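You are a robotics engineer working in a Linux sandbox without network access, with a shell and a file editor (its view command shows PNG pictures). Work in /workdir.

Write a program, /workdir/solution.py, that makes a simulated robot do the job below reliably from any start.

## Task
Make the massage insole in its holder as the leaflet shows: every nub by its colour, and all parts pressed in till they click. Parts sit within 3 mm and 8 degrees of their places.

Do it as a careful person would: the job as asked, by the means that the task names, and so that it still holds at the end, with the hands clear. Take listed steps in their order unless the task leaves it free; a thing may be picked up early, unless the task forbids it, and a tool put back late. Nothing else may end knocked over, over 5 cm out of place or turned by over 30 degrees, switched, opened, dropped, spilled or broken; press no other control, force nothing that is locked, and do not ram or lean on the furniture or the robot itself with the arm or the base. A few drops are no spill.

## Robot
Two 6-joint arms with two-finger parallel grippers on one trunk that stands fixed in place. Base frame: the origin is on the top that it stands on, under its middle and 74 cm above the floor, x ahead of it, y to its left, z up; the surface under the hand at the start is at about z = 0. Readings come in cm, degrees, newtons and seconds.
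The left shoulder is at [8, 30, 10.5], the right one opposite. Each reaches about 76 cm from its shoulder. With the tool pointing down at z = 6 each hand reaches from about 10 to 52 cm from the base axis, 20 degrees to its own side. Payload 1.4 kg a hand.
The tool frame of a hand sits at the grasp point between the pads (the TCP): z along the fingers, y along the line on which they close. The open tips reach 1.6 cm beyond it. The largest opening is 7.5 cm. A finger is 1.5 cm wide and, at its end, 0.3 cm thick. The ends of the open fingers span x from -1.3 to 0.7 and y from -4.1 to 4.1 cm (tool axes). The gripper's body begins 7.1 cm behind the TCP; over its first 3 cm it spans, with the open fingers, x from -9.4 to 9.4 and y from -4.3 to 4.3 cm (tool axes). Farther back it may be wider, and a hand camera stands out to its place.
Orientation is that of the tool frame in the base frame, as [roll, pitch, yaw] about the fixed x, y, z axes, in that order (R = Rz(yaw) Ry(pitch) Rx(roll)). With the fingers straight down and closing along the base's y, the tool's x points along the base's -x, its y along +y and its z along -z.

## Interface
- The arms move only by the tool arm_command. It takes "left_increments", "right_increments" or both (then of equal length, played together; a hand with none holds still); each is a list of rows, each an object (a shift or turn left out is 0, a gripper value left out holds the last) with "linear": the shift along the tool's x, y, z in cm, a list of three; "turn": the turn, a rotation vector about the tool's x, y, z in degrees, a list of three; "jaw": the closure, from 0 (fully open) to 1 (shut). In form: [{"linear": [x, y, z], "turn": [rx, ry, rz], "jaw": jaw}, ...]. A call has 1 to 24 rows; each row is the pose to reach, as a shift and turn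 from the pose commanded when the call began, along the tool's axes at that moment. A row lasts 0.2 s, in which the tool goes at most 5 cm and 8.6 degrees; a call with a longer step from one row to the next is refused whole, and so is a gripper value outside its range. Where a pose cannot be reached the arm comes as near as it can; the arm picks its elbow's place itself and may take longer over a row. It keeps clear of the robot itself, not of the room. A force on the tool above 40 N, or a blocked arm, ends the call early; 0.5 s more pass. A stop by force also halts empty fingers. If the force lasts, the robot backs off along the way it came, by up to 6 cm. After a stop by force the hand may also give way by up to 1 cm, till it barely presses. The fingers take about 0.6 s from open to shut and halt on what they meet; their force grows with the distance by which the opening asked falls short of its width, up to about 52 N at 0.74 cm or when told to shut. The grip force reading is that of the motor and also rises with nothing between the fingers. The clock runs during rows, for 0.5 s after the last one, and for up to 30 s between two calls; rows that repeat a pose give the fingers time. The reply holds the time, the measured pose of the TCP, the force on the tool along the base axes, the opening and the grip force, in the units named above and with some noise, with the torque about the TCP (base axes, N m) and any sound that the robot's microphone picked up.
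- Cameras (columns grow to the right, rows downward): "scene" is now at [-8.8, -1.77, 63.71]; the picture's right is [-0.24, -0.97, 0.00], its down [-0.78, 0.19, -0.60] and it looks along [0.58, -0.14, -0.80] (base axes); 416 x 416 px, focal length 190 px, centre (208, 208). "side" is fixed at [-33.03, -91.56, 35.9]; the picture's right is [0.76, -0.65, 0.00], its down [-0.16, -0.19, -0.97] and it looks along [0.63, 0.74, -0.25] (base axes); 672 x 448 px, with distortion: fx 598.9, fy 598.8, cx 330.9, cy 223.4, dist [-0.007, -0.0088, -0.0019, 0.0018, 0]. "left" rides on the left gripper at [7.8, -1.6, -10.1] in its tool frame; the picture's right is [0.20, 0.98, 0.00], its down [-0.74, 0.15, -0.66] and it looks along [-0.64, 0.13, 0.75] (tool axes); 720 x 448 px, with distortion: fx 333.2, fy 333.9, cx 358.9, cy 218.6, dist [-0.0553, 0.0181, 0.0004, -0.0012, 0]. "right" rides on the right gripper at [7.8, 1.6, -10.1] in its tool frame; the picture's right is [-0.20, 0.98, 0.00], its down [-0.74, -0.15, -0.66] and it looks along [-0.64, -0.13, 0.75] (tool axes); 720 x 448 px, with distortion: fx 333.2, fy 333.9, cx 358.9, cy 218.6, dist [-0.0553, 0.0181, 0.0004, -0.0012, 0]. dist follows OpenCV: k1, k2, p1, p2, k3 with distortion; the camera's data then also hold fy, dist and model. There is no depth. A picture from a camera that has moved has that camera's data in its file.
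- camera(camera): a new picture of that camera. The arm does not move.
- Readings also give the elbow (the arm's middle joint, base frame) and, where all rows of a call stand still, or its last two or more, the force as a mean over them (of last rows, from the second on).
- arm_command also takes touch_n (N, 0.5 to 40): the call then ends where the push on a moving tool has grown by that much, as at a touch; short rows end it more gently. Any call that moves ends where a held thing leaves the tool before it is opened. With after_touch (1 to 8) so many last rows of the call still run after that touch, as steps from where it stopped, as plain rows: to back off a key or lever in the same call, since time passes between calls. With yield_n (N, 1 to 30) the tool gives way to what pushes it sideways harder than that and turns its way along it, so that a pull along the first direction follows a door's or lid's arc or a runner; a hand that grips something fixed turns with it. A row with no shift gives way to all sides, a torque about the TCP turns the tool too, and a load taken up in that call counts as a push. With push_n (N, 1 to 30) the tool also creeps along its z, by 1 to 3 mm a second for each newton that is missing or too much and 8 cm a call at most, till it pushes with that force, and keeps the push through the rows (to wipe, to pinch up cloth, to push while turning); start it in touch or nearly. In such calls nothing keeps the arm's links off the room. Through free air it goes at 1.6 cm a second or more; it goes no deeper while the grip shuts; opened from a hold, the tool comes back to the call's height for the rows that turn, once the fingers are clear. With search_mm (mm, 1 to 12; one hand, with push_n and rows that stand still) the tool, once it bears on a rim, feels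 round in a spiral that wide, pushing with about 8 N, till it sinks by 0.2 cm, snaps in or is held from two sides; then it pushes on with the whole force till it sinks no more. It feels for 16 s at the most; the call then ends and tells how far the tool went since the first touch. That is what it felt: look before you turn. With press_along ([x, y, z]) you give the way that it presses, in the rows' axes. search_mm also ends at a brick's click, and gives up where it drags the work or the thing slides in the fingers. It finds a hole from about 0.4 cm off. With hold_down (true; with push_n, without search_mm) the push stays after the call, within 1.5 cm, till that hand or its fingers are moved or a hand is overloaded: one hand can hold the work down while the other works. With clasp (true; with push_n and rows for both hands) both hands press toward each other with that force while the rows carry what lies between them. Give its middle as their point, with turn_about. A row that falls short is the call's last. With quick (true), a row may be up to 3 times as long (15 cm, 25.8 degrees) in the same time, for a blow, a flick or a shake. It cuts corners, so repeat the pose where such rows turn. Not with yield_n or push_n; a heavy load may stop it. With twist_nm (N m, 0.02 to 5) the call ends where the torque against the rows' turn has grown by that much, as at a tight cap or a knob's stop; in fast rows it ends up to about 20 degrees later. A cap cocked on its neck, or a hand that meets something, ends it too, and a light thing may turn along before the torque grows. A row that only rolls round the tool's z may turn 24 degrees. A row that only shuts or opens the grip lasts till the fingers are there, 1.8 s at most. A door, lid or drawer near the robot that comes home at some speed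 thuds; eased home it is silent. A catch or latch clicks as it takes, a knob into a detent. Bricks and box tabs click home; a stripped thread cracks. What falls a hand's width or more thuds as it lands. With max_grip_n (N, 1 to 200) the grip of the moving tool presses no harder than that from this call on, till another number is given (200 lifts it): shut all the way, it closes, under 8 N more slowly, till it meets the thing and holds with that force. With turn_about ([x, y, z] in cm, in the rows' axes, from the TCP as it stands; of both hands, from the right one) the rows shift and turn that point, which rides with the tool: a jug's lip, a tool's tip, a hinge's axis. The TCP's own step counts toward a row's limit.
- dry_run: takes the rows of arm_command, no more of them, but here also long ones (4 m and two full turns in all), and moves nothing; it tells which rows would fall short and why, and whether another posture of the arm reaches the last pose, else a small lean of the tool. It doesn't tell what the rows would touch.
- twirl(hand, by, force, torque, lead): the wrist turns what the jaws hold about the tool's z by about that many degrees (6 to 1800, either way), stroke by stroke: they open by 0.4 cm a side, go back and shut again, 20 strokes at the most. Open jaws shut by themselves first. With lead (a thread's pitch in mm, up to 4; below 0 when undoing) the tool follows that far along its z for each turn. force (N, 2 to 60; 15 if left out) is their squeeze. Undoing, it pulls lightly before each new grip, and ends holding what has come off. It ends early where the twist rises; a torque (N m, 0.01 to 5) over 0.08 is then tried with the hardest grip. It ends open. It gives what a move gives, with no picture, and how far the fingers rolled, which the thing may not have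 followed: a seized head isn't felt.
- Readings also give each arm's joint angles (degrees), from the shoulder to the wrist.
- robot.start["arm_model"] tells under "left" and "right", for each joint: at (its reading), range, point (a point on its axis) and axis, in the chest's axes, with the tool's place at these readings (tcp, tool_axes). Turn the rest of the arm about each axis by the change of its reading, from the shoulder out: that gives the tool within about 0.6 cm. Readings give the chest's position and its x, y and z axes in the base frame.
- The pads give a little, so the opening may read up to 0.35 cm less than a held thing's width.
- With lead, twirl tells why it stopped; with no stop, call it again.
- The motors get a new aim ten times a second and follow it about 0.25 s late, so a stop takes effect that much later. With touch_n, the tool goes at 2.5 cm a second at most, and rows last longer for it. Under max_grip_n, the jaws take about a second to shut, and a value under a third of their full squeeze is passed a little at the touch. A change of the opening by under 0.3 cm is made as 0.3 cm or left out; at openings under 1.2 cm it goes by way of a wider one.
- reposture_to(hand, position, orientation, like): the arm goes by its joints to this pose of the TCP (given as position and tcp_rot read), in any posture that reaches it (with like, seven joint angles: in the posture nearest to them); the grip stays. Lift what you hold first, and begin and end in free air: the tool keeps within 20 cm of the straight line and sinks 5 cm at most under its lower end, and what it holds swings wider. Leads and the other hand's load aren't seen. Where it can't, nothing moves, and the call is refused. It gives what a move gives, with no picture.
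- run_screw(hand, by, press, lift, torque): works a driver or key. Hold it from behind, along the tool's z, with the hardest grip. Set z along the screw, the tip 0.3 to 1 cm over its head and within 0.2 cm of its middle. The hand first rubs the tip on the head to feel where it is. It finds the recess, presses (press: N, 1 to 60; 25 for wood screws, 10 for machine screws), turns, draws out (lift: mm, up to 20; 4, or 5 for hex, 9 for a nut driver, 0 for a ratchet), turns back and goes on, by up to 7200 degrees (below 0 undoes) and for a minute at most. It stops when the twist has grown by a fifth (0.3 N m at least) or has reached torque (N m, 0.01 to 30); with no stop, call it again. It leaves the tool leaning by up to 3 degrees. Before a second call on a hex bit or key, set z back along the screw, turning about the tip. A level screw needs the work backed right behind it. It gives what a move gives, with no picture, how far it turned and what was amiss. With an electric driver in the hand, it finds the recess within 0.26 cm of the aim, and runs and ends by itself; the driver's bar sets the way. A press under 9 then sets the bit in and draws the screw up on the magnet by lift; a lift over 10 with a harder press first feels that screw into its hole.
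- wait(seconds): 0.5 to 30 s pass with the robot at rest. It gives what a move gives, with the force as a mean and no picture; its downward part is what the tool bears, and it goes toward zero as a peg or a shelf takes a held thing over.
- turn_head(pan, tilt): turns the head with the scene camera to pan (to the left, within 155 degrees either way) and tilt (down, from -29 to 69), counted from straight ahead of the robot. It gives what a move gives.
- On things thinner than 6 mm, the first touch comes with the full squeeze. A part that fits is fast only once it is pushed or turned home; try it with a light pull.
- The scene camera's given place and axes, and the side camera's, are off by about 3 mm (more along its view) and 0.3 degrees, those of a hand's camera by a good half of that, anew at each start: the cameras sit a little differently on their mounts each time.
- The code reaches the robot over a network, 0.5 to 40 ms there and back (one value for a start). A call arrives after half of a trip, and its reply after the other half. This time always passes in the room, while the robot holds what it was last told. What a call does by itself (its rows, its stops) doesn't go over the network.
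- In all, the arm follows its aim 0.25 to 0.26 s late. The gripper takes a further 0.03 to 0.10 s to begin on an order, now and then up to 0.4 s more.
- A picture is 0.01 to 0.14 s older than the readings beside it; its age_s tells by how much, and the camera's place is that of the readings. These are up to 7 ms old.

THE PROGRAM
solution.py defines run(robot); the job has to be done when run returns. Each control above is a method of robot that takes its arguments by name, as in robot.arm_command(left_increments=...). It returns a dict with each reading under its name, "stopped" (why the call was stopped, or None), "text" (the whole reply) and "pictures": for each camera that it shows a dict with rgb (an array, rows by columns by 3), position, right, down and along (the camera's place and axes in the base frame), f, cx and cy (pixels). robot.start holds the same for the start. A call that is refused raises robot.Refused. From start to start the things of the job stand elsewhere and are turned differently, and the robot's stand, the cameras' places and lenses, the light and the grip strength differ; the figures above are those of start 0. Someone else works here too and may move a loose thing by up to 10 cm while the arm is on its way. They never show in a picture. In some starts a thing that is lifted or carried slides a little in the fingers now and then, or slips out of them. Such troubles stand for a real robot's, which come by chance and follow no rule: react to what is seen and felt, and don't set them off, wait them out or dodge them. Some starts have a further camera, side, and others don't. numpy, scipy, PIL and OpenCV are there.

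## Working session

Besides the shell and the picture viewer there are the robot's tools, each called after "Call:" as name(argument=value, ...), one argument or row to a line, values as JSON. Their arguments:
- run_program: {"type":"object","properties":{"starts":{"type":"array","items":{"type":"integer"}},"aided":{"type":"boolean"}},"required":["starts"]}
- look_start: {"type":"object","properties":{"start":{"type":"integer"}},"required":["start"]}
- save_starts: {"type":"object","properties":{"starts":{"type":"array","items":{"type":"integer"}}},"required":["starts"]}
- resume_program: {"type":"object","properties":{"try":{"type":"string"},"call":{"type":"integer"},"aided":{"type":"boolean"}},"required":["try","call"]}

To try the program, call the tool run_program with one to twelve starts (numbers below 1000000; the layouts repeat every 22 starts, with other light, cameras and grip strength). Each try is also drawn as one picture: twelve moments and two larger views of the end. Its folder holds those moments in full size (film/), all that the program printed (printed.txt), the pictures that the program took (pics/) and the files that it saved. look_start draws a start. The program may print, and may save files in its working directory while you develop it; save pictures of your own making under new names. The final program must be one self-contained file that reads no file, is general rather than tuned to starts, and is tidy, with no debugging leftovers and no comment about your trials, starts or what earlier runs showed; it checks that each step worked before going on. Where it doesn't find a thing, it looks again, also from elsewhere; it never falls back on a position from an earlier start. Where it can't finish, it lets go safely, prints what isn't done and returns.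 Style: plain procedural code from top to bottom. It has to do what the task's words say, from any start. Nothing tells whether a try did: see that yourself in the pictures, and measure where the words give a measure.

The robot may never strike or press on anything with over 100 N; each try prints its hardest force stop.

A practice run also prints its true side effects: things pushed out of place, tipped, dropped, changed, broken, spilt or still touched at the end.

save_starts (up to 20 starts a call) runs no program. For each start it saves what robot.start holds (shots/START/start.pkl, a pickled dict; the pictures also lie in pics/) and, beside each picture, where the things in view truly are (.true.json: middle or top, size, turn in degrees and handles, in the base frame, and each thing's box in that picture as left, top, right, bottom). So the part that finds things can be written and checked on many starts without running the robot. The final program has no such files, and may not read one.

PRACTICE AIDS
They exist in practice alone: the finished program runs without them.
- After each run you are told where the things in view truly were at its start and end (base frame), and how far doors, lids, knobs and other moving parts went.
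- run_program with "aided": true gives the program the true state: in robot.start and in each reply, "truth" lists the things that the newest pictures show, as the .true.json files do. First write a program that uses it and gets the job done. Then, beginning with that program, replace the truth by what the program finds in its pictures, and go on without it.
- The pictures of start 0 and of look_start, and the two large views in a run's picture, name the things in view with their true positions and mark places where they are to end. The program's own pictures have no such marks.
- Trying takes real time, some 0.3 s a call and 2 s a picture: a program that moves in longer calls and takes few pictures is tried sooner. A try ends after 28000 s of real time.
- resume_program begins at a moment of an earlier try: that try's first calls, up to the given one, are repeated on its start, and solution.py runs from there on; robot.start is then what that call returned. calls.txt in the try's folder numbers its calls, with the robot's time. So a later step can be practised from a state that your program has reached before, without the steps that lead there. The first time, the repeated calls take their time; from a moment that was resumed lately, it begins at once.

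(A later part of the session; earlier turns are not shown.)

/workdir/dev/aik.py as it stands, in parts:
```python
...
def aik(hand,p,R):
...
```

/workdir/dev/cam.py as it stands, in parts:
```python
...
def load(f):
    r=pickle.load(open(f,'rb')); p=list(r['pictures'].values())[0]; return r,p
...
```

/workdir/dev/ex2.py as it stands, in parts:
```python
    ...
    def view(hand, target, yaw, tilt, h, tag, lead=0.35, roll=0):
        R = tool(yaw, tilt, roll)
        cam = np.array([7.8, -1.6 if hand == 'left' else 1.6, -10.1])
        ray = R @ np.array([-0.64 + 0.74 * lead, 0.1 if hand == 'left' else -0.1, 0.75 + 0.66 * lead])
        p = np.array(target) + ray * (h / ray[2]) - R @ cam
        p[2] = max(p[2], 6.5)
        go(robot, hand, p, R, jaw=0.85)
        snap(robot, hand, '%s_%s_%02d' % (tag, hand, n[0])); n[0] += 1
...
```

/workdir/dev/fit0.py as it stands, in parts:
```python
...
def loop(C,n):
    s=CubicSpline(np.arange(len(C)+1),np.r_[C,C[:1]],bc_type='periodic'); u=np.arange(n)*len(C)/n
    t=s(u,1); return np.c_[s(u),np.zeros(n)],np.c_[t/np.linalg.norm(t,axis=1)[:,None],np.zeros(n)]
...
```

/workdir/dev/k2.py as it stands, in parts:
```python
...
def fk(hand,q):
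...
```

```bash
cd /workdir/dev; cat > a5.py <<'EOF'
from k2 import *
log,AM=pickle.load(open('../runs/005_start3/steps.pkl','rb'))
def jac(hand,q):
    T=fk(hand,q)[0]; J=[]
    for e in np.eye(6):
        U=fk(hand,q+e*.01)[0]; J.append(np.r_[(U[:3,3]-T[:3,3])/100,Rot.from_matrix(U[:3,:3]@T[:3,:3].T).as_rotvec()]/np.radians(.01))
    return np.array(J).T
for s in range(3):
    L=log[s*51:(s+1)*51]; hand=L[0][0]
    qc=np.array([aik(hand,l[2],l[3])[0] for l in L])
    qm=np.array([aik(hand,l[4][hand+'_position'],Rot.from_euler('xyz',l[4][hand+'_tcp_rot'],degrees=True).as_matrix())[0] for l in L])
    tau=np.array([jac(hand,q).T@np.r_[l[4][hand+'_contact_force'],l[4][hand+'_moment']] for q,l in zip(qm,L)])
    for j in range(6):
        c=np.polyfit(tau[:,j],(qc-qm)[:,j],1); r=(qc-qm)[:,j]-np.polyval(c,tau[:,j])
        print(j,c,r.std().round(2),(qc-qm)[:,j].std().round(2),end=' | ')
    print()
print(log[10][4]['text'])
for run in ('003_start1','004_start3'):
  pass
import json
for i in range(4):
    s=pickle.load(open(f'../shots/{i}/start.pkl','rb'))
    for hand in ('left','right'):
        p=s['pictures'][hand]; R=Rot.from_euler('xyz',s[hand+'_tcp_rot'],degrees=True).as_matrix(); print(hand,R.T@(p['position']-s[hand+'_position']),end=' ')
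    print()
EOF
python3 a5.py
```

```text
0 [-0.87 -0.  ] 0.2 0.26 | 1 [ 0.55 -0.11] 0.31 0.36 | 2 [-0.49 -0.02] 0.31 0.52 | 3 [-0.1  -0.12] 0.46 0.46 | 4 [0.4  0.02] 0.31 0.31 | 5 [-4.05 -0.02] 0.26 0.39 | 
0 [-0.37  0.12] 0.22 0.24 | 1 [0.82 0.08] 0.53 0.73 | 2 [-0.4  -0.08] 0.47 0.72 | 3 [ 0.36 -0.14] 0.45 0.57 | 4 [0.67 0.17] 0.36 0.36 | 5 [-2.71 -0.07] 0.24 0.28 | 
0 [-1.02  0.05] 0.25 0.33 | 1 [0.8  0.07] 0.35 0.44 | 2 [-0.46 -0.28] 0.27 0.51 | 3 [0.28 0.12] 0.34 0.37 | 4 [1.16 0.16] 0.36 0.4 | 5 [-4.66  0.02] 0.3 0.44 | 
time: 11.9
left_position: [39.74, 29.53, 12.42]
left_tcp_rot: [-179.6, -0.8, -179.9]
left_contact_force: [1.1, 0.1, 0.2]
left_mean force: [0.05, -0.04, 0.01]
left_moment: [-0.02, 0.01, 0.04]
left_finger_gap: 7.5
left_finger_force: 0.0
left_joint angles: [0.5, 25.5, 0.0, 73.7, 81.7, 89.6, 0.6]
left_elbow: [19.29, 29.87, 34.3]
right_position: [31.04, -19.17, 9.07]
right_tcp_rot: [-178.3, 18.5, -158.2]
right_contact_force: [-1.5, -0.2, -1.1]
right_mean force: [-1.12, -1.55, -0.64]
right_moment: [0.0, 0.03, 0.0]
right_finger_gap: 7.5
right_finger_force: 0.0
right_joint angles: [24.5, -6.8, 0.0, 118.5, 49.9, 92.5, 2.6]
right_elbow: [4.98, -30.49, 36.7]
chest position: [0.02, -0.0, 10.49]
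chest axes: [[1.0, 0.0, 0.0], [0.0, 1.0, 0.0], [0.0, 0.0, 1.0]]
head pan, tilt: [6.2, 54.6]
left [  7.73  -1.66 -10.16] right [ 7.84  1.59 -9.94] 
left [  7.78  -1.64 -10.14] right [  7.84   1.63 -10.  ] 
left [  7.81  -1.63 -10.15] right [  7.75   1.65 -10.01] 
left [  7.8   -1.66 -10.12] right [  7.83   1.67 -10.  ] 
```

```bash
cd /workdir/dev; python3 - <<'EOF'
import pickle,numpy as np
from fit0 import loop
z,V=pickle.load(open('model2.pkl','rb'))
C=z[:56].reshape(-1,2); H=z[56:80].reshape(-1,2); c=np.array([-0.065,-0.02]); s=1.004
print(((C-c)*s).round(2).tolist()); print(((H-c)*s).round(2).tolist())
P,T=loop((C-c)*s,2000)
for x in np.arange(-8,-1,.5):
    u=P[P[:,1]>0]; d=P[P[:,1]<0]; iu=abs(u[:,0]-x).argmin(); i=abs(d[:,0]-x).argmin()
    tu=T[P[:,1]>0][iu]; td=T[P[:,1]<0][i]
    print(x,u[iu,1].round(2),d[i,1].round(2),np.degrees(np.arctan(tu[1]/tu[0])).round(1),np.degrees(np.arctan(td[1]/td[0])).round(1))
EOF
```

```text
[[12.65, 0.53], [12.15, 2.09], [10.99, 3.26], [9.25, 4.07], [7.41, 4.56], [5.45, 4.59], [3.25, 4.21], [0.98, 3.74], [-1.05, 3.46], [-2.94, 3.47], [-5.05, 3.8], [-7.33, 4.2], [-9.6, 4.18], [-11.53, 3.23], [-12.64, 1.35], [-12.13, -0.54], [-10.6, -1.8], [-8.5, -2.31], [-6.11, -2.5], [-4.02, -2.82], [-2.01, -3.32], [0.49, -3.99], [2.61, -4.43], [4.2, -4.61], [5.96, -4.59], [8.37, -4.08], [10.7, -2.87], [12.28, -1.23]]
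[[-9.88, 1.02], [-6.38, 0.78], [-2.47, 0.11], [1.84, -0.19], [4.85, -0.16], [7.86, 0.11], [4.36, 2.81], [7.57, 3.11], [10.68, 1.77], [10.46, -1.25], [7.35, -2.92], [4.14, -3.11]]
-8.0 4.26 -2.36 -3.8 -4.6
-7.5 4.22 -2.4 -6.4 -3.8
-7.0 4.15 -2.43 -8.3 -3.7
-6.5 4.07 -2.46 -9.8 -4.3
-6.0 3.98 -2.51 -10.7 -5.7
-5.5 3.89 -2.56 -11.1 -7.5
-5.0 3.79 -2.64 -10.9 -9.2
-4.5 3.69 -2.73 -10.1 -10.8
-4.0 3.61 -2.83 -9.1 -12.1
-3.5 3.54 -2.94 -7.7 -13.3
-3.0 3.48 -3.06 -5.5 -14.2
-2.5 3.44 -3.2 -3.0 -14.8
-2.0 3.42 -3.33 -0.3 -15.2
-1.5 3.44 -3.46 2.5 -15.3
```

```bash
cd /workdir/dev; cat > p0_head.py <<'EOF'
"""Assemble the massage insole in its holder, in the order of the leaflet.

Lengths are in cm and angles in degrees. A pose is a 4 x 4 matrix in the base frame.
"""
from types import SimpleNamespace

import cv2
import numpy as np
from scipy.interpolate import CubicSpline
from scipy.ndimage import gaussian_filter1d
from scipy.spatial.transform import Rotation

# The footbed, in its own frame: x toward the toes, z = 0 on its upper face.
OUTLINE = [(12.65, 0.53), (12.15, 2.09), (10.99, 3.26), (9.25, 4.07), (7.41, 4.56), (5.45, 4.59), (3.25, 4.21),
           (0.98, 3.74), (-1.05, 3.46), (-2.94, 3.47), (-5.05, 3.8), (-7.33, 4.2), (-9.6, 4.18), (-11.53, 3.23),
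           (-12.64, 1.35), (-12.13, -0.54), (-10.6, -1.8), (-8.5, -2.31), (-6.11, -2.5), (-4.02, -2.82),
           (-2.01, -3.32), (0.49, -3.99), (2.61, -4.43), (4.2, -4.61), (5.96, -4.59), (8.37, -4.08),
           (10.7, -2.87), (12.28, -1.23)]
HEEL_HOLE, ARCH_SLOT = (-9.88, 1.02), (-2.47, 0.11)
NUB_HOLES = [(-6.38, 0.78), (1.84, -0.19), (7.86, 0.11), (10.68, 1.77), (4.85, -0.16), (7.57, 3.11), (4.14, -3.11),
             (4.36, 2.81), (7.35, -2.92), (10.46, -1.25)]
FOOTBED_THICKNESS = 0.8
WAIST, WAIST_YAW = (-4.6, 0.5), -10.4

# Heights above the table.
HOLDER_TOP, RAIL_TOP, SOCKET_TOP, BOARD_TOP = 2.0, 1.7, 1.8, 1.0

# The arms.
SIDES = {'left': 1, 'right': -1}
UPPER_ARM, FOREARM, WRIST, ELBOW_STRAIGHT = 26.4, 25.22, 7.48, 13.76
TCP_FROM_WRIST = np.array([4.4, 0.0, 16.5])
JOINT_LOW = np.array([-140, -85, 15, -87, 5, -115])
JOINT_HIGH = np.array([140, 115, 170, 87, 175, 115])

EOF
cat > p1_geom.py <<'EOF'

# ---------------------------------------------------------------- poses and kinematics

def pose(place=(0, 0, 0), turn=(0, 0, 0)):
    result = np.eye(4)
    result[:3, :3] = cv2.Rodrigues(np.radians(np.asarray(turn, float)))[0]
    result[:3, 3] = place
    return result


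def flat(x, y, z, yaw):
    return pose((x, y, z), (0, 0, yaw))


def apply(frame, points):
    return np.asarray(points, float) @ frame[:3, :3].T + frame[:3, 3]


def nudged(frame, change):
    """The frame shifted by change[:3] and turned about its own origin by change[3:], in base axes."""
    result = pose(frame[:3, 3] + change[:3], change[3:])
    result[:3, :3] = result[:3, :3] @ frame[:3, :3]
    return result


def raised(frame, height):
    return pose((0, 0, height)) @ frame


def difference(goal, start):
    """The change that nudges start onto goal."""
    turn = Rotation.from_matrix(goal[:3, :3] @ start[:3, :3].T).as_rotvec(degrees=True)
    return np.r_[goal[:3, 3] - start[:3, 3], turn]


def yaw_of(frame):
    return np.degrees(np.arctan2(frame[1, 0], frame[0, 0]))


def slant_of(frame):
    return np.degrees(np.arccos(np.clip(frame[2, 2], -1, 1)))


def levelled(frame):
    return flat(*frame[:3, 3], yaw_of(frame))


def hand_pose(point, yaw, tilt, tool_point=(0, 0, 0)):
    """Fingers down, then tilted forward; the given point of the tool lies at point."""
    return flat(*point, yaw) @ pose(turn=(0, 180 - tilt, 0)) @ pose(-np.asarray(tool_point, float))


def forward(side, joints):
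    links = [((6, 30 * side, 10.5), (0, 0, -side), 0), ((2, 0, 0), (0, 1, 0), 0),
             ((0, 0, UPPER_ARM), (0, 1, 0), -ELBOW_STRAIGHT), ((0, 0, FOREARM), (0, 1, 0), ELBOW_STRAIGHT),
             ((0, 0, WRIST), (-side, 0, 0), -90), ((0, 0, 0), (0, 0, -side), 0)]
    frame = np.eye(4)
    for (place, axis, zero), angle in zip(links, joints):
        frame = frame @ pose(place, np.multiply(axis, angle + zero))
    return frame @ pose(TCP_FROM_WRIST)


def inverse(side, tool):
    """Joint angles for a tool pose, elbow up. Out of reach, the elbow comes out straight."""
    wrist = apply(tool, -TCP_FROM_WRIST) - (6, 30 * side, 10.5)
    swing = np.arctan2(wrist[1], wrist[0])
    outward, sideways = np.array([np.cos(swing), np.sin(swing), 0]), np.array([-np.sin(swing), np.cos(swing), 0])
    tool_x, tool_z = tool[:3, 0], tool[:3, 2]
    pitch = np.arctan2(tool_z @ outward, -tool_z[2])
    out, up = wrist @ outward - 2 - WRIST * np.sin(pitch), wrist[2] + WRIST * np.cos(pitch)
    bend = np.arccos(np.clip((out ** 2 + up ** 2 - UPPER_ARM ** 2 - FOREARM ** 2) / (2 * UPPER_ARM * FOREARM), -1, 1))
    lean = np.arctan2(out, up) - np.arctan2(FOREARM * np.sin(bend), UPPER_ARM + FOREARM * np.cos(bend))
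    ahead = outward * np.cos(pitch) + (0, 0, np.sin(pitch))
    roll = np.arctan2(np.cross(ahead, tool_x) @ tool_z, -ahead @ tool_x)
    angles = [-side * swing, lean, bend, np.pi - pitch - lean - bend, side * np.arcsin(tool_z @ sideways), side * roll]
    return np.degrees(angles) + (0, 0, ELBOW_STRAIGHT, -ELBOW_STRAIGHT, 90, 0)


def jacobian(side, joints):
    tool = forward(side, joints)
    return np.array([difference(forward(side, joints + 0.01 * unit), tool) / 0.01 for unit in np.eye(6)]).T

EOF
cat > p2_vision.py <<'EOF'

# ---------------------------------------------------------------- pictures

def make_view(picture, camera=None):
    """A picture with its lens and the pose of its camera (by default the pose given with it)."""
    if camera is None:
        camera = pose(picture['position'])
        axes = np.array([picture['right'], picture['down'], picture['along']]).T
        camera[:3, :3] = Rotation.from_matrix(axes).as_matrix()
    rgb = np.asarray(picture['rgb'], np.float32)
    return SimpleNamespace(rgb=rgb, grey=rgb.mean(2), camera=camera, clear=np.ones(rgb.shape[:2], np.uint8),
                           focal=np.array([picture['f'], picture.get('fy', picture['f'])]),
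                           centre=np.array([picture['cx'], picture['cy']]),
                           dist=np.array(picture.get('dist', np.zeros(5)), float))


def project(view, points):
    local = (points - view.camera[:3, 3]) @ view.camera[:3, :3]
    depth = np.maximum(local[..., 2], 0.5 * np.hypot(local[..., 0], local[..., 1]) + 1e-6)
    x, y = local[..., 0] / depth, local[..., 1] / depth
    k1, k2, p1, p2, k3 = view.dist
    r2 = x * x + y * y
    gain = 1 + r2 * (k1 + r2 * (k2 + r2 * k3))
    bent = [x * gain + 2 * p1 * x * y + p2 * (r2 + 2 * x * x), y * gain + p1 * (r2 + 2 * y * y) + 2 * p2 * x * y]
    return np.stack(bent, -1) * view.focal + view.centre


def on_level(view, pixel, z):
    """Where the ray through a pixel meets the level z."""
    normalised = np.reshape((np.asarray(pixel, float) - view.centre) / view.focal, (1, 1, 2))
    ray = view.camera[:3, :3] @ np.r_[cv2.undistortPoints(normalised, np.eye(3), view.dist).ravel(), 1]
    return view.camera[:3, 3] + ray * (z - view.camera[2, 3]) / min(ray[2], -0.01)


def sample(image, pixels):
    return cv2.remap(image, pixels.astype(np.float32), None, cv2.INTER_LINEAR, borderMode=cv2.BORDER_REPLICATE)


def in_sight(view, pixels, margin=3):
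    height, width = view.clear.shape
    inside = np.all((pixels >= margin) & (pixels < (width - margin, height - margin)), axis=-1)
    columns, rows = np.moveaxis(np.clip(pixels, 0, (width - 1, height - 1)).astype(int), -1, 0)
    return inside & (view.clear[rows, columns] > 0)


def from_above(view, image, centre, radius, z, density):
    """The image laid out on the level z round centre (columns along x, rows along y), and where it is valid."""
    steps = np.arange(-int(radius * density), int(radius * density) + 1) / density
    x, y = np.meshgrid(centre[0] + steps, centre[1] + steps)
    pixels = project(view, np.dstack([x, y, np.full_like(x, z)]))
    return sample(image, pixels), in_sight(view, pixels)


# ---------------------------------------------------------------- shapes
# A contour is an array of rows (point, direction along it), with the thing on its left as seen by the camera.

def footbed_outline(count):
    spline = CubicSpline(np.arange(len(OUTLINE) + 1), OUTLINE + OUTLINE[:1], bc_type='periodic')
    steps = np.arange(count) * len(OUTLINE) / count
    along = spline(steps, 1)
    return np.c_[spline(steps), 0 * steps, along / np.linalg.norm(along, axis=1, keepdims=True), 0 * steps]


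def hole_rim(centre, radius, count, half_length=0.0):
    angles = (np.arange(count) + 0.5) * 2 * np.pi / count
    x = centre[0] + radius * np.cos(angles) + half_length * np.sign(np.cos(angles))
    return np.c_[x, centre[1] + radius * np.sin(angles), 0 * x, np.sin(angles), -np.cos(angles), 0 * x]


def footbed_contour(filled=()):
    rims = {HEEL_HOLE: hole_rim(HEEL_HOLE, 0.62, 16), ARCH_SLOT: hole_rim(ARCH_SLOT, 0.42, 20, 1.1)}
    rims.update({hole: hole_rim(hole, 0.31, 10) for hole in NUB_HOLES})
    return np.vstack([footbed_outline(168)] + [rim for hole, rim in rims.items() if hole not in filled])


def turned_surface(profile, stretch=1.0):
    """Points and normals of a body turned from a profile of (radius, height), bottom first, and stretched along x."""
    profile = np.array(profile, float)
    lengths = np.r_[0, np.cumsum(np.linalg.norm(np.diff(profile, axis=0), axis=1))]
    steps = np.linspace(0, lengths[-1], 120)
    radius, height = (gaussian_filter1d(np.interp(steps, lengths, column), 1.0, mode='nearest') for column in profile.T)
    angle = np.linspace(0, 2 * np.pi, 90, endpoint=False)[:, None]
    points = np.stack([stretch * radius * np.cos(angle), radius * np.sin(angle), height + 0 * angle], -1)
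    rise, spread = np.gradient(height), np.gradient(radius)
    normals = np.stack([rise * np.cos(angle) / stretch, rise * np.sin(angle), -spread + 0 * angle], -1)
    normals /= np.linalg.norm(normals, axis=-1, keepdims=True)
    return np.concatenate([points, normals], -1).reshape(-1, 6)


def silhouette(surface, eye, spacing=0.12):
    """The contour of a smooth surface as seen from eye, which is given in the surface's frame."""
    rays = surface[:, :3] - eye
    rays /= np.linalg.norm(rays, axis=1, keepdims=True)
    facing = np.abs(np.sum(rays * surface[:, 3:], axis=1))
    grazed = np.argsort(facing)[:np.count_nonzero(facing < 0.07)]
    grazed = grazed[np.unique(np.round(surface[grazed, :3] / spacing), axis=0, return_index=True)[1]]
    return np.c_[surface[grazed, :3], np.cross(surface[grazed, 3:], rays[grazed])]


# ---------------------------------------------------------------- finding and fitting

def find_edges(view, points, ahead, kind, reach):
    """Across a contour, look for the edge within reach pixels: its offset and contrast at each point."""
    pixels = project(view, points)
    along = project(view, ahead) - pixels
    along /= np.linalg.norm(along, axis=1, keepdims=True) + 1e-9
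    across = along[:, ::-1] * (-1, 1)
    steps = np.arange(-reach - 4, reach + 4.1, 0.5)
    lines = pixels[:, None] + across[:, None] * steps[:, None]
    profiles = sum(sample(view.rgb, lines + k * along[:, None]) for k in (-1, 0, 1)) / 3
    profiles /= profiles.mean(2).max(1)[:, None, None] + 10
    if kind == 'line':
        response = -12 * gaussian_filter1d(profiles.mean(2), 3, order=2, axis=1)
    else:
        slope = 4 * gaussian_filter1d(profiles, 2, order=1, axis=1)
        response = {'bright': -slope.mean(2), 'dark': slope.mean(2), 'any': np.sqrt(np.mean(slope ** 2, 2))}[kind]
    before, here, after = response[:, :-2], response[:, 1:-1], response[:, 2:]
    peaks = (here >= before) & (here > after) & (np.abs(steps[1:-1]) <= reach)
    best = np.arange(len(pixels)), np.argmax(peaks * here * np.exp(-0.5 * (steps[1:-1] / reach) ** 2), axis=1)
    between = 0.25 * (before - after)[best] / np.minimum((before - 2 * here + after)[best], -1e-6)
    return pixels, across, steps[1:-1][best[1]] + between.clip(-0.5, 0.5), (here * peaks)[best]


def fit(view, shape, guess, spread, kind, reaches=(12, 8, 5, 3, 2, 2)):
    """Lay a shape onto the picture's edges, starting from a guessed pose that is good to spread (shifts, turns).

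    shape(eye) gives the contour. The result has the pose, its covariance, and the number and share of
    the contour's visible points that lie on an edge.
    """
    change, stiffness = np.zeros(6), np.diag(1 / np.square(spread))
    result = SimpleNamespace(pose=guess, covariance=np.linalg.inv(stiffness), count=0, share=0.0)
    for reach in reaches:
        frame = nudged(guess, change)
        contour = shape(apply(np.linalg.inv(frame), view.camera[:3, 3]))
        contour = contour[in_sight(view, project(view, apply(frame, contour[:, :3])))]
        if len(contour) < 6:
            return result
        points, ahead = contour[:, :3], contour[:, :3] + 0.05 * contour[:, 3:]
        pixels, across, offsets, contrast = find_edges(view, apply(frame, points), apply(frame, ahead), kind, reach)
        moved = [project(view, apply(nudged(guess, change + 0.01 * unit), points)) for unit in np.eye(6)]
        slopes = np.sum((np.array(moved) - pixels) * across, axis=2).T / 0.01
        trust = np.clip((contrast - 0.02) / 0.08, 0, 1) / (0.25 * reach) ** 2
        step = np.zeros(6)
        for _ in range(6):
            weights = trust / (1 + ((offsets - slopes @ step) / (0.3 * reach + 0.1)) ** 2) ** 2
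            information = (slopes.T * weights) @ slopes + stiffness
            step = np.linalg.solve(information, (slopes.T * weights) @ offsets - stiffness @ change)
        change += step
    matched = (np.abs(offsets - slopes @ step) < 1.0) & (contrast > 0.03)
    return SimpleNamespace(pose=nudged(guess, change), covariance=np.linalg.inv(information),
                           count=int(matched.sum()), share=matched.mean())


def best_placement(maps, marks, centre, radius, z, yaws, density):
    """Slide and turn a set of marks over score maps. marks(yaw) gives rows (x, y, index of the map)."""
    size, span = maps[0].shape[0], 2 * int(radius * density) + 1
    corner, best = (size - span) // 2, (-np.inf, None)
    for yaw in yaws:
        rows = marks(yaw)
        total = np.zeros((span, span), np.float32)
        for x, y, index in rows:
            row, column = corner + int(round(y * density)), corner + int(round(x * density))
            total += maps[int(index)][row:row + span, column:column + span]
        _, score, _, place = cv2.minMaxLoc(total)
        if score / len(rows) > best[0]:
            best = score / len(rows), flat(*(centre[:2] + (np.array(place) - span // 2) / density), z, yaw)
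    return best


def find_outline(view, kind, centre, radius, z, yaws):
    """Search for the footbed's outline: a bright shape, or the holder's white line. Gives a score and a pose."""
    density = 3 if radius > 15 else 5
    image, valid = from_above(view, np.log(view.grey + 10), centre, radius + 14, z, 2 * density)
    image = cv2.GaussianBlur(image, (0, 0), 1.2)
    valid = cv2.erode(valid.astype(np.uint8), np.ones((9, 9)))

    def shifted(angle, distance):
        shift = np.float32([[1, 0, -np.cos(angle) * distance], [0, 1, -np.sin(angle) * distance]])
        return cv2.warpAffine(image, shift, image.shape[::-1], borderMode=cv2.BORDER_REPLICATE)

    maps = []
    for angle in np.arange(16) * np.pi / 8:
        outside, inside = shifted(angle, 4), shifted(angle, -4)
        score = (inside - outside) / 0.4 if kind == 'bright' else (image - np.maximum(inside, outside)) / 0.12
        score = cv2.dilate(np.clip(score, 0, 1) * valid, np.ones((3, 3)))
        maps.append(cv2.GaussianBlur(np.where(valid, score, 0.25).astype(np.float32), (0, 0), 1.0)[::2, ::2].copy())
    outline = footbed_outline(56)

    def marks(yaw):
        outward = np.degrees(np.arctan2(outline[:, 4], outline[:, 3])) - 90 + yaw
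        return np.c_[apply(flat(0, 0, 0, yaw), outline[:, :3])[:, :2], np.round(outward / 22.5) % 16]

    return best_placement(maps, marks, np.asarray(centre), radius, z, yaws, density)

EOF
cat > core.py <<'EOF'
import os,glob,pickle,json,time
_d=os.path.dirname(os.path.abspath(__file__))
for _f in sorted(glob.glob(_d+'/p[0-9]_*.py')): exec(compile(open(_f).read(),_f,'exec'))
np.set_printoptions(linewidth=200,precision=2,suppress=True)
def shot(i): return pickle.load(open(f'{_d}/../shots/{i}/start.pkl','rb'))
def truth(i):
    out=[]
    for f in glob.glob(f'{_d}/../shots/{i}/pics/*.true.json'):
        for t in json.load(open(f))['things']:
            if not any(t['name']==o['name'] and t['centre']==o['centre'] for o in out): out.append(t)
    return out
def tpose(things,name):
    t=[t for t in things if t['name']==name][0]
    if name=='insole holder': return flat(*t['centre'][:2],2.0,t['yaw']+90)@pose((0,-.8,0))
    return flat(*t['centre'][:2],t['foot_top_z'][1],t['yaw']+90)
EOF
cat > t1.py <<'EOF'
from core import *
q=np.array([20,30,80,40,100,35.])
for s in (1,-1): print(inverse(s,forward(s,q)))
for i in range(26):
    v=make_view(shot(i)['pictures']['scene']); T=truth(i); t0=time.time(); print(i,end=' ')
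    for kind,name,z in (('bright','moulded footbed',2.5),('line','insole holder',2.0)):
        sc,P=find_outline(v,kind,(32,0),45,z,np.arange(-45,46,3))
        r=fit(v,lambda e:footbed_outline(168),P,[1,1,.01,.01,.01,3],kind,(3,2,1.5,1.5))
        print(kind,round(sc,2),difference(P,tpose(T,name))[[0,1,5]],difference(r.pose,tpose(T,name))[[0,1,5]],r.count,end=' ')
    print(round(time.time()-t0,2))
EOF
python3 t1.py
```

```text
[ 20.  30.  80.  40. 100.  35.]
[ 20.  30.  80.  40. 100.  35.]
0 bright 1.0 [0.07 0.5  0.  ] [ 0.14  0.46 -0.3 ] 168 line 0.82 [0.12 0.23 0.  ] [0.26 0.29 0.02] 145 1.32
1 bright 1.0 [0.2  0.73 1.  ] [0.06 0.61 0.35] 168 line 0.78 [0.39 0.43 1.  ] [0.31 0.52 0.  ] 141 0.87
2 bright 1.0 [ 0.23 -0.13  0.  ] [ 0.1   0.03 -0.11] 168 line 0.77 [ 0.15 -0.17  0.  ] [ 0.22 -0.08  0.46] 147 0.99
3 bright 1.0 [0.77 0.1  2.  ] [0.66 0.23 0.59] 168 line 0.8 [0.75 0.1  1.  ] [ 0.78 -0.06  0.38] 145 1.03
4 bright 1.0 [0.3 0.4 0. ] [0.28 0.37 0.01] 168 line 0.85 [0.48 0.33 0.  ] [0.36 0.3  0.03] 147 1.05
5 bright 1.0 [-0.1  0.3  0. ] [-0.19  0.21 -0.3 ] 168 line 0.83 [ 0.06  0.1  -2.  ] [-0.09  0.03 -0.61] 151 1.04
6 bright 1.0 [ 0.2 -0.1 -1. ] [ 0.33 -0.02 -0.02] 168 line 0.73 [0.37 0.17 0.  ] [0.46 0.01 0.06] 142 1.0
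7 bright 1.0 [0.43 0.3  1.  ] [0.4  0.31 0.39] 168 line 0.85 [0.82 0.17 0.  ] [0.72 0.22 0.69] 153 0.81
8 bright 1.0 [0.07 0.33 1.  ] [-0.11  0.48  0.45] 168 line 0.72 [-0.08  0.43  1.  ] [0.14 0.25 0.58] 141 0.64
9 bright 1.0 [-0.47 -1.1   1.  ] [-0.2 -1.1  0.1] 168 line 0.76 [-0.15 -0.77 -1.  ] [ 0.23 -0.83 -0.26] 142 0.64
10 bright 1.0 [0.37 0.47 2.  ] [0.36 0.5  0.69] 168 line 0.61 [0.46 0.47 2.  ] [0.57 0.49 1.09] 122 0.68
11 bright 1.0 [0.87 0.5  1.  ] [0.56 0.63 0.27] 168 line 0.79 [0.76 0.43 2.  ] [0.74 0.57 0.76] 153 0.67
12 bright 1.0 [0.27 0.23 0.  ] [0.16 0.32 0.55] 168 line 0.83 [ 0.35 -0.01  2.  ] [0.41 0.15 0.65] 150 0.96
13 bright 1.0 [ 0.    1.07 -1.  ] [-0.25  0.93  0.09] 168 line 0.81 [ 0.16  0.54 -1.  ] [-0.    0.64  0.29] 151 1.01
14 bright 1.0 [0.43 0.   1.  ] [ 0.57 -0.01  0.22] 168 line 0.67 [ 0.54 -0.14 -1.  ] [ 0.75 -0.02  0.23] 125 0.85
15 bright 1.0 [0.53 0.37 2.  ] [0.51 0.5  0.8 ] 168 line 0.73 [0.52 0.89 1.  ] [0.98 0.85 0.97] 131 0.88
16 bright 0.99 [0.23 0.63 0.  ] [0.29 0.57 0.29] 166 line 0.93 [ 0.29  0.49 -1.  ] [ 0.36  0.51 -0.12] 166 0.75
17 bright 1.0 [ 0.4 -0.5 -1. ] [ 0.4  -0.48 -0.17] 168 line 0.77 [ 0.58 -0.3   0.  ] [ 0.75 -0.2   0.58] 151 0.61
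18 bright 1.0 [0.63 0.1  0.  ] [0.37 0.24 0.07] 168 line 0.76 [0.45 0.03 0.  ] [ 0.52  0.18 -0.06] 144 0.64
19 bright 1.0 [ 0.17  0.37 -1.  ] [ 0.25  0.36 -0.4 ] 168 line 0.7 [0.11 0.3  1.  ] [ 0.31  0.33 -0.15] 139 0.68
20 bright 1.0 [0.47 0.77 0.  ] [0.57 0.7  0.15] 168 line 0.72 [0.89 0.66 1.  ] [0.68 0.59 0.09] 130 0.69
21 bright 1.0 [ 0.23 -0.03  0.  ] [ 0.04 -0.08 -0.12] 168 line 0.8 [ 0.32 -0.2   0.  ] [ 0.13 -0.33 -0.42] 145 0.77
22 bright 1.0 [-0.27 -0.17  0.  ] [-0.27 -0.28 -0.48] 168 line 0.86 [-0.21 -0.1   0.  ] [-0.   -0.19 -0.06] 147 0.98
23 bright 1.0 [0.87 1.4  1.  ] [0.5  1.28 0.35] 168 line 0.79 [0.72 1.1  1.  ] [0.7  1.02 0.35] 142 0.84
24 bright 1.0 [ 0.57 -0.13  0.  ] [ 0.37 -0.04 -0.24] 168 line 0.9 [ 0.48 -0.17  0.  ] [ 0.43 -0.19  0.35] 153 0.98
25 bright 1.0 [-0.23  0.43  2.  ] [-0.41  0.47  0.58] 168 line 0.72 [-0.25  0.43  1.  ] [-0.21  0.49  0.92] 136 0.78
```

```bash
cd /workdir; ls; ls dev runs tmp; cat dev/p0_head.py dev/p1_geom.py
```

```text
dev
pics
runs
shots
solution.py
start0
tmp
dev:
a3.py
a4.py
a5.py
aik.py
cam.py
core.py
ex1.py
ex2.py
ex3.py
fit0.py
fits.pkl
footba.pkl
footmean.npy
footmodel.npz
k2.py
kin.py
lib0.py
m1.py
m2.py
m3.py
m4.py
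m5.py
m6.py
model2.pkl
models.pkl
mont.py
p0_head.py
p1_geom.py
p2_vision.py
plot.py
t1.py

runs:
003_start1
004_start0
004_start3
005_start3

tmp:
a.png
b.png
c.png
holdmean.png
m0.png
m1.png
side0.png
"""Assemble the massage insole in its holder, in the order of the leaflet.

Lengths are in cm and angles in degrees. A pose is a 4 x 4 matrix in the base frame.
"""
from types import SimpleNamespace

import cv2
import numpy as np
from scipy.interpolate import CubicSpline
from scipy.ndimage import gaussian_filter1d
from scipy.spatial.transform import Rotation

# The footbed, in its own frame: x toward the toes, z = 0 on its upper face.
OUTLINE = [(12.65, 0.53), (12.15, 2.09), (10.99, 3.26), (9.25, 4.07), (7.41, 4.56), (5.45, 4.59), (3.25, 4.21),
           (0.98, 3.74), (-1.05, 3.46), (-2.94, 3.47), (-5.05, 3.8), (-7.33, 4.2), (-9.6, 4.18), (-11.53, 3.23),
           (-12.64, 1.35), (-12.13, -0.54), (-10.6, -1.8), (-8.5, -2.31), (-6.11, -2.5), (-4.02, -2.82),
           (-2.01, -3.32), (0.49, -3.99), (2.61, -4.43), (4.2, -4.61), (5.96, -4.59), (8.37, -4.08),
           (10.7, -2.87), (12.28, -1.23)]
HEEL_HOLE, ARCH_SLOT = (-9.88, 1.02), (-2.47, 0.11)
NUB_HOLES = [(-6.38, 0.78), (1.84, -0.19), (7.86, 0.11), (10.68, 1.77), (4.85, -0.16), (7.57, 3.11), (4.14, -3.11),
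             (4.36, 2.81), (7.35, -2.92), (10.46, -1.25)]
FOOTBED_THICKNESS = 0.8
WAIST, WAIST_YAW = (-4.6, 0.5), -10.4

# Heights above the table.
HOLDER_TOP, RAIL_TOP, SOCKET_TOP, BOARD_TOP = 2.0, 1.7, 1.8, 1.0

# The arms.
SIDES = {'left': 1, 'right': -1}
UPPER_ARM, FOREARM, WRIST, ELBOW_STRAIGHT = 26.4, 25.22, 7.48, 13.76
TCP_FROM_WRIST = np.array([4.4, 0.0, 16.5])
JOINT_LOW = np.array([-140, -85, 15, -87, 5, -115])
JOINT_HIGH = np.array([140, 115, 170, 87, 175, 115])


# ---------------------------------------------------------------- poses and kinematics

def pose(place=(0, 0, 0), turn=(0, 0, 0)):
    result = np.eye(4)
    result[:3, :3] = cv2.Rodrigues(np.radians(np.asarray(turn, float)))[0]
    result[:3, 3] = place
    return result


def flat(x, y, z, yaw):
    return pose((x, y, z), (0, 0, yaw))


def apply(frame, points):
    return np.asarray(points, float) @ frame[:3, :3].T + frame[:3, 3]


def nudged(frame, change):
    """The frame shifted by change[:3] and turned about its own origin by change[3:], in base axes."""
    result = pose(frame[:3, 3] + change[:3], change[3:])
    result[:3, :3] = result[:3, :3] @ frame[:3, :3]
    return result


def raised(frame, height):
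    return pose((0, 0, height)) @ frame


def difference(goal, start):
    """The change that nudges start onto goal."""
    turn = Rotation.from_matrix(goal[:3, :3] @ start[:3, :3].T).as_rotvec(degrees=True)
    return np.r_[goal[:3, 3] - start[:3, 3], turn]


def yaw_of(frame):
    return np.degrees(np.arctan2(frame[1, 0], frame[0, 0]))


def slant_of(frame):
    return np.degrees(np.arccos(np.clip(frame[2, 2], -1, 1)))


def levelled(frame):
    return flat(*frame[:3, 3], yaw_of(frame))


def hand_pose(point, yaw, tilt, tool_point=(0, 0, 0)):
    """Fingers down, then tilted forward; the given point of the tool lies at point."""
    return flat(*point, yaw) @ pose(turn=(0, 180 - tilt, 0)) @ pose(-np.asarray(tool_point, float))


def forward(side, joints):
    links = [((6, 30 * side, 10.5), (0, 0, -side), 0), ((2, 0, 0), (0, 1, 0), 0),
             ((0, 0, UPPER_ARM), (0, 1, 0), -ELBOW_STRAIGHT), ((0, 0, FOREARM), (0, 1, 0), ELBOW_STRAIGHT),
             ((0, 0, WRIST), (-side, 0, 0), -90), ((0, 0, 0), (0, 0, -side), 0)]
    frame = np.eye(4)
    for (place, axis, zero), angle in zip(links, joints):
        frame = frame @ pose(place, np.multiply(axis, angle + zero))
    return frame @ pose(TCP_FROM_WRIST)


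def inverse(side, tool):
    """Joint angles for a tool pose, elbow up. Out of reach, the elbow comes out straight."""
    wrist = apply(tool, -TCP_FROM_WRIST) - (6, 30 * side, 10.5)
    swing = np.arctan2(wrist[1], wrist[0])
    outward, sideways = np.array([np.cos(swing), np.sin(swing), 0]), np.array([-np.sin(swing), np.cos(swing), 0])
    tool_x, tool_z = tool[:3, 0], tool[:3, 2]
    pitch = np.arctan2(tool_z @ outward, -tool_z[2])
    out, up = wrist @ outward - 2 - WRIST * np.sin(pitch), wrist[2] + WRIST * np.cos(pitch)
    bend = np.arccos(np.clip((out ** 2 + up ** 2 - UPPER_ARM ** 2 - FOREARM ** 2) / (2 * UPPER_ARM * FOREARM), -1, 1))
    lean = np.arctan2(out, up) - np.arctan2(FOREARM * np.sin(bend), UPPER_ARM + FOREARM * np.cos(bend))
    ahead = outward * np.cos(pitch) + (0, 0, np.sin(pitch))
    roll = np.arctan2(np.cross(ahead, tool_x) @ tool_z, -ahead @ tool_x)
    angles = [-side * swing, lean, bend, np.pi - pitch - lean - bend, side * np.arcsin(tool_z @ sideways), side * roll]
    return np.degrees(angles) + (0, 0, ELBOW_STRAIGHT, -ELBOW_STRAIGHT, 90, 0)


def jacobian(side, joints):
    tool = forward(side, joints)
    return np.array([difference(forward(side, joints + 0.01 * unit), tool) / 0.01 for unit in np.eye(6)]).T
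```

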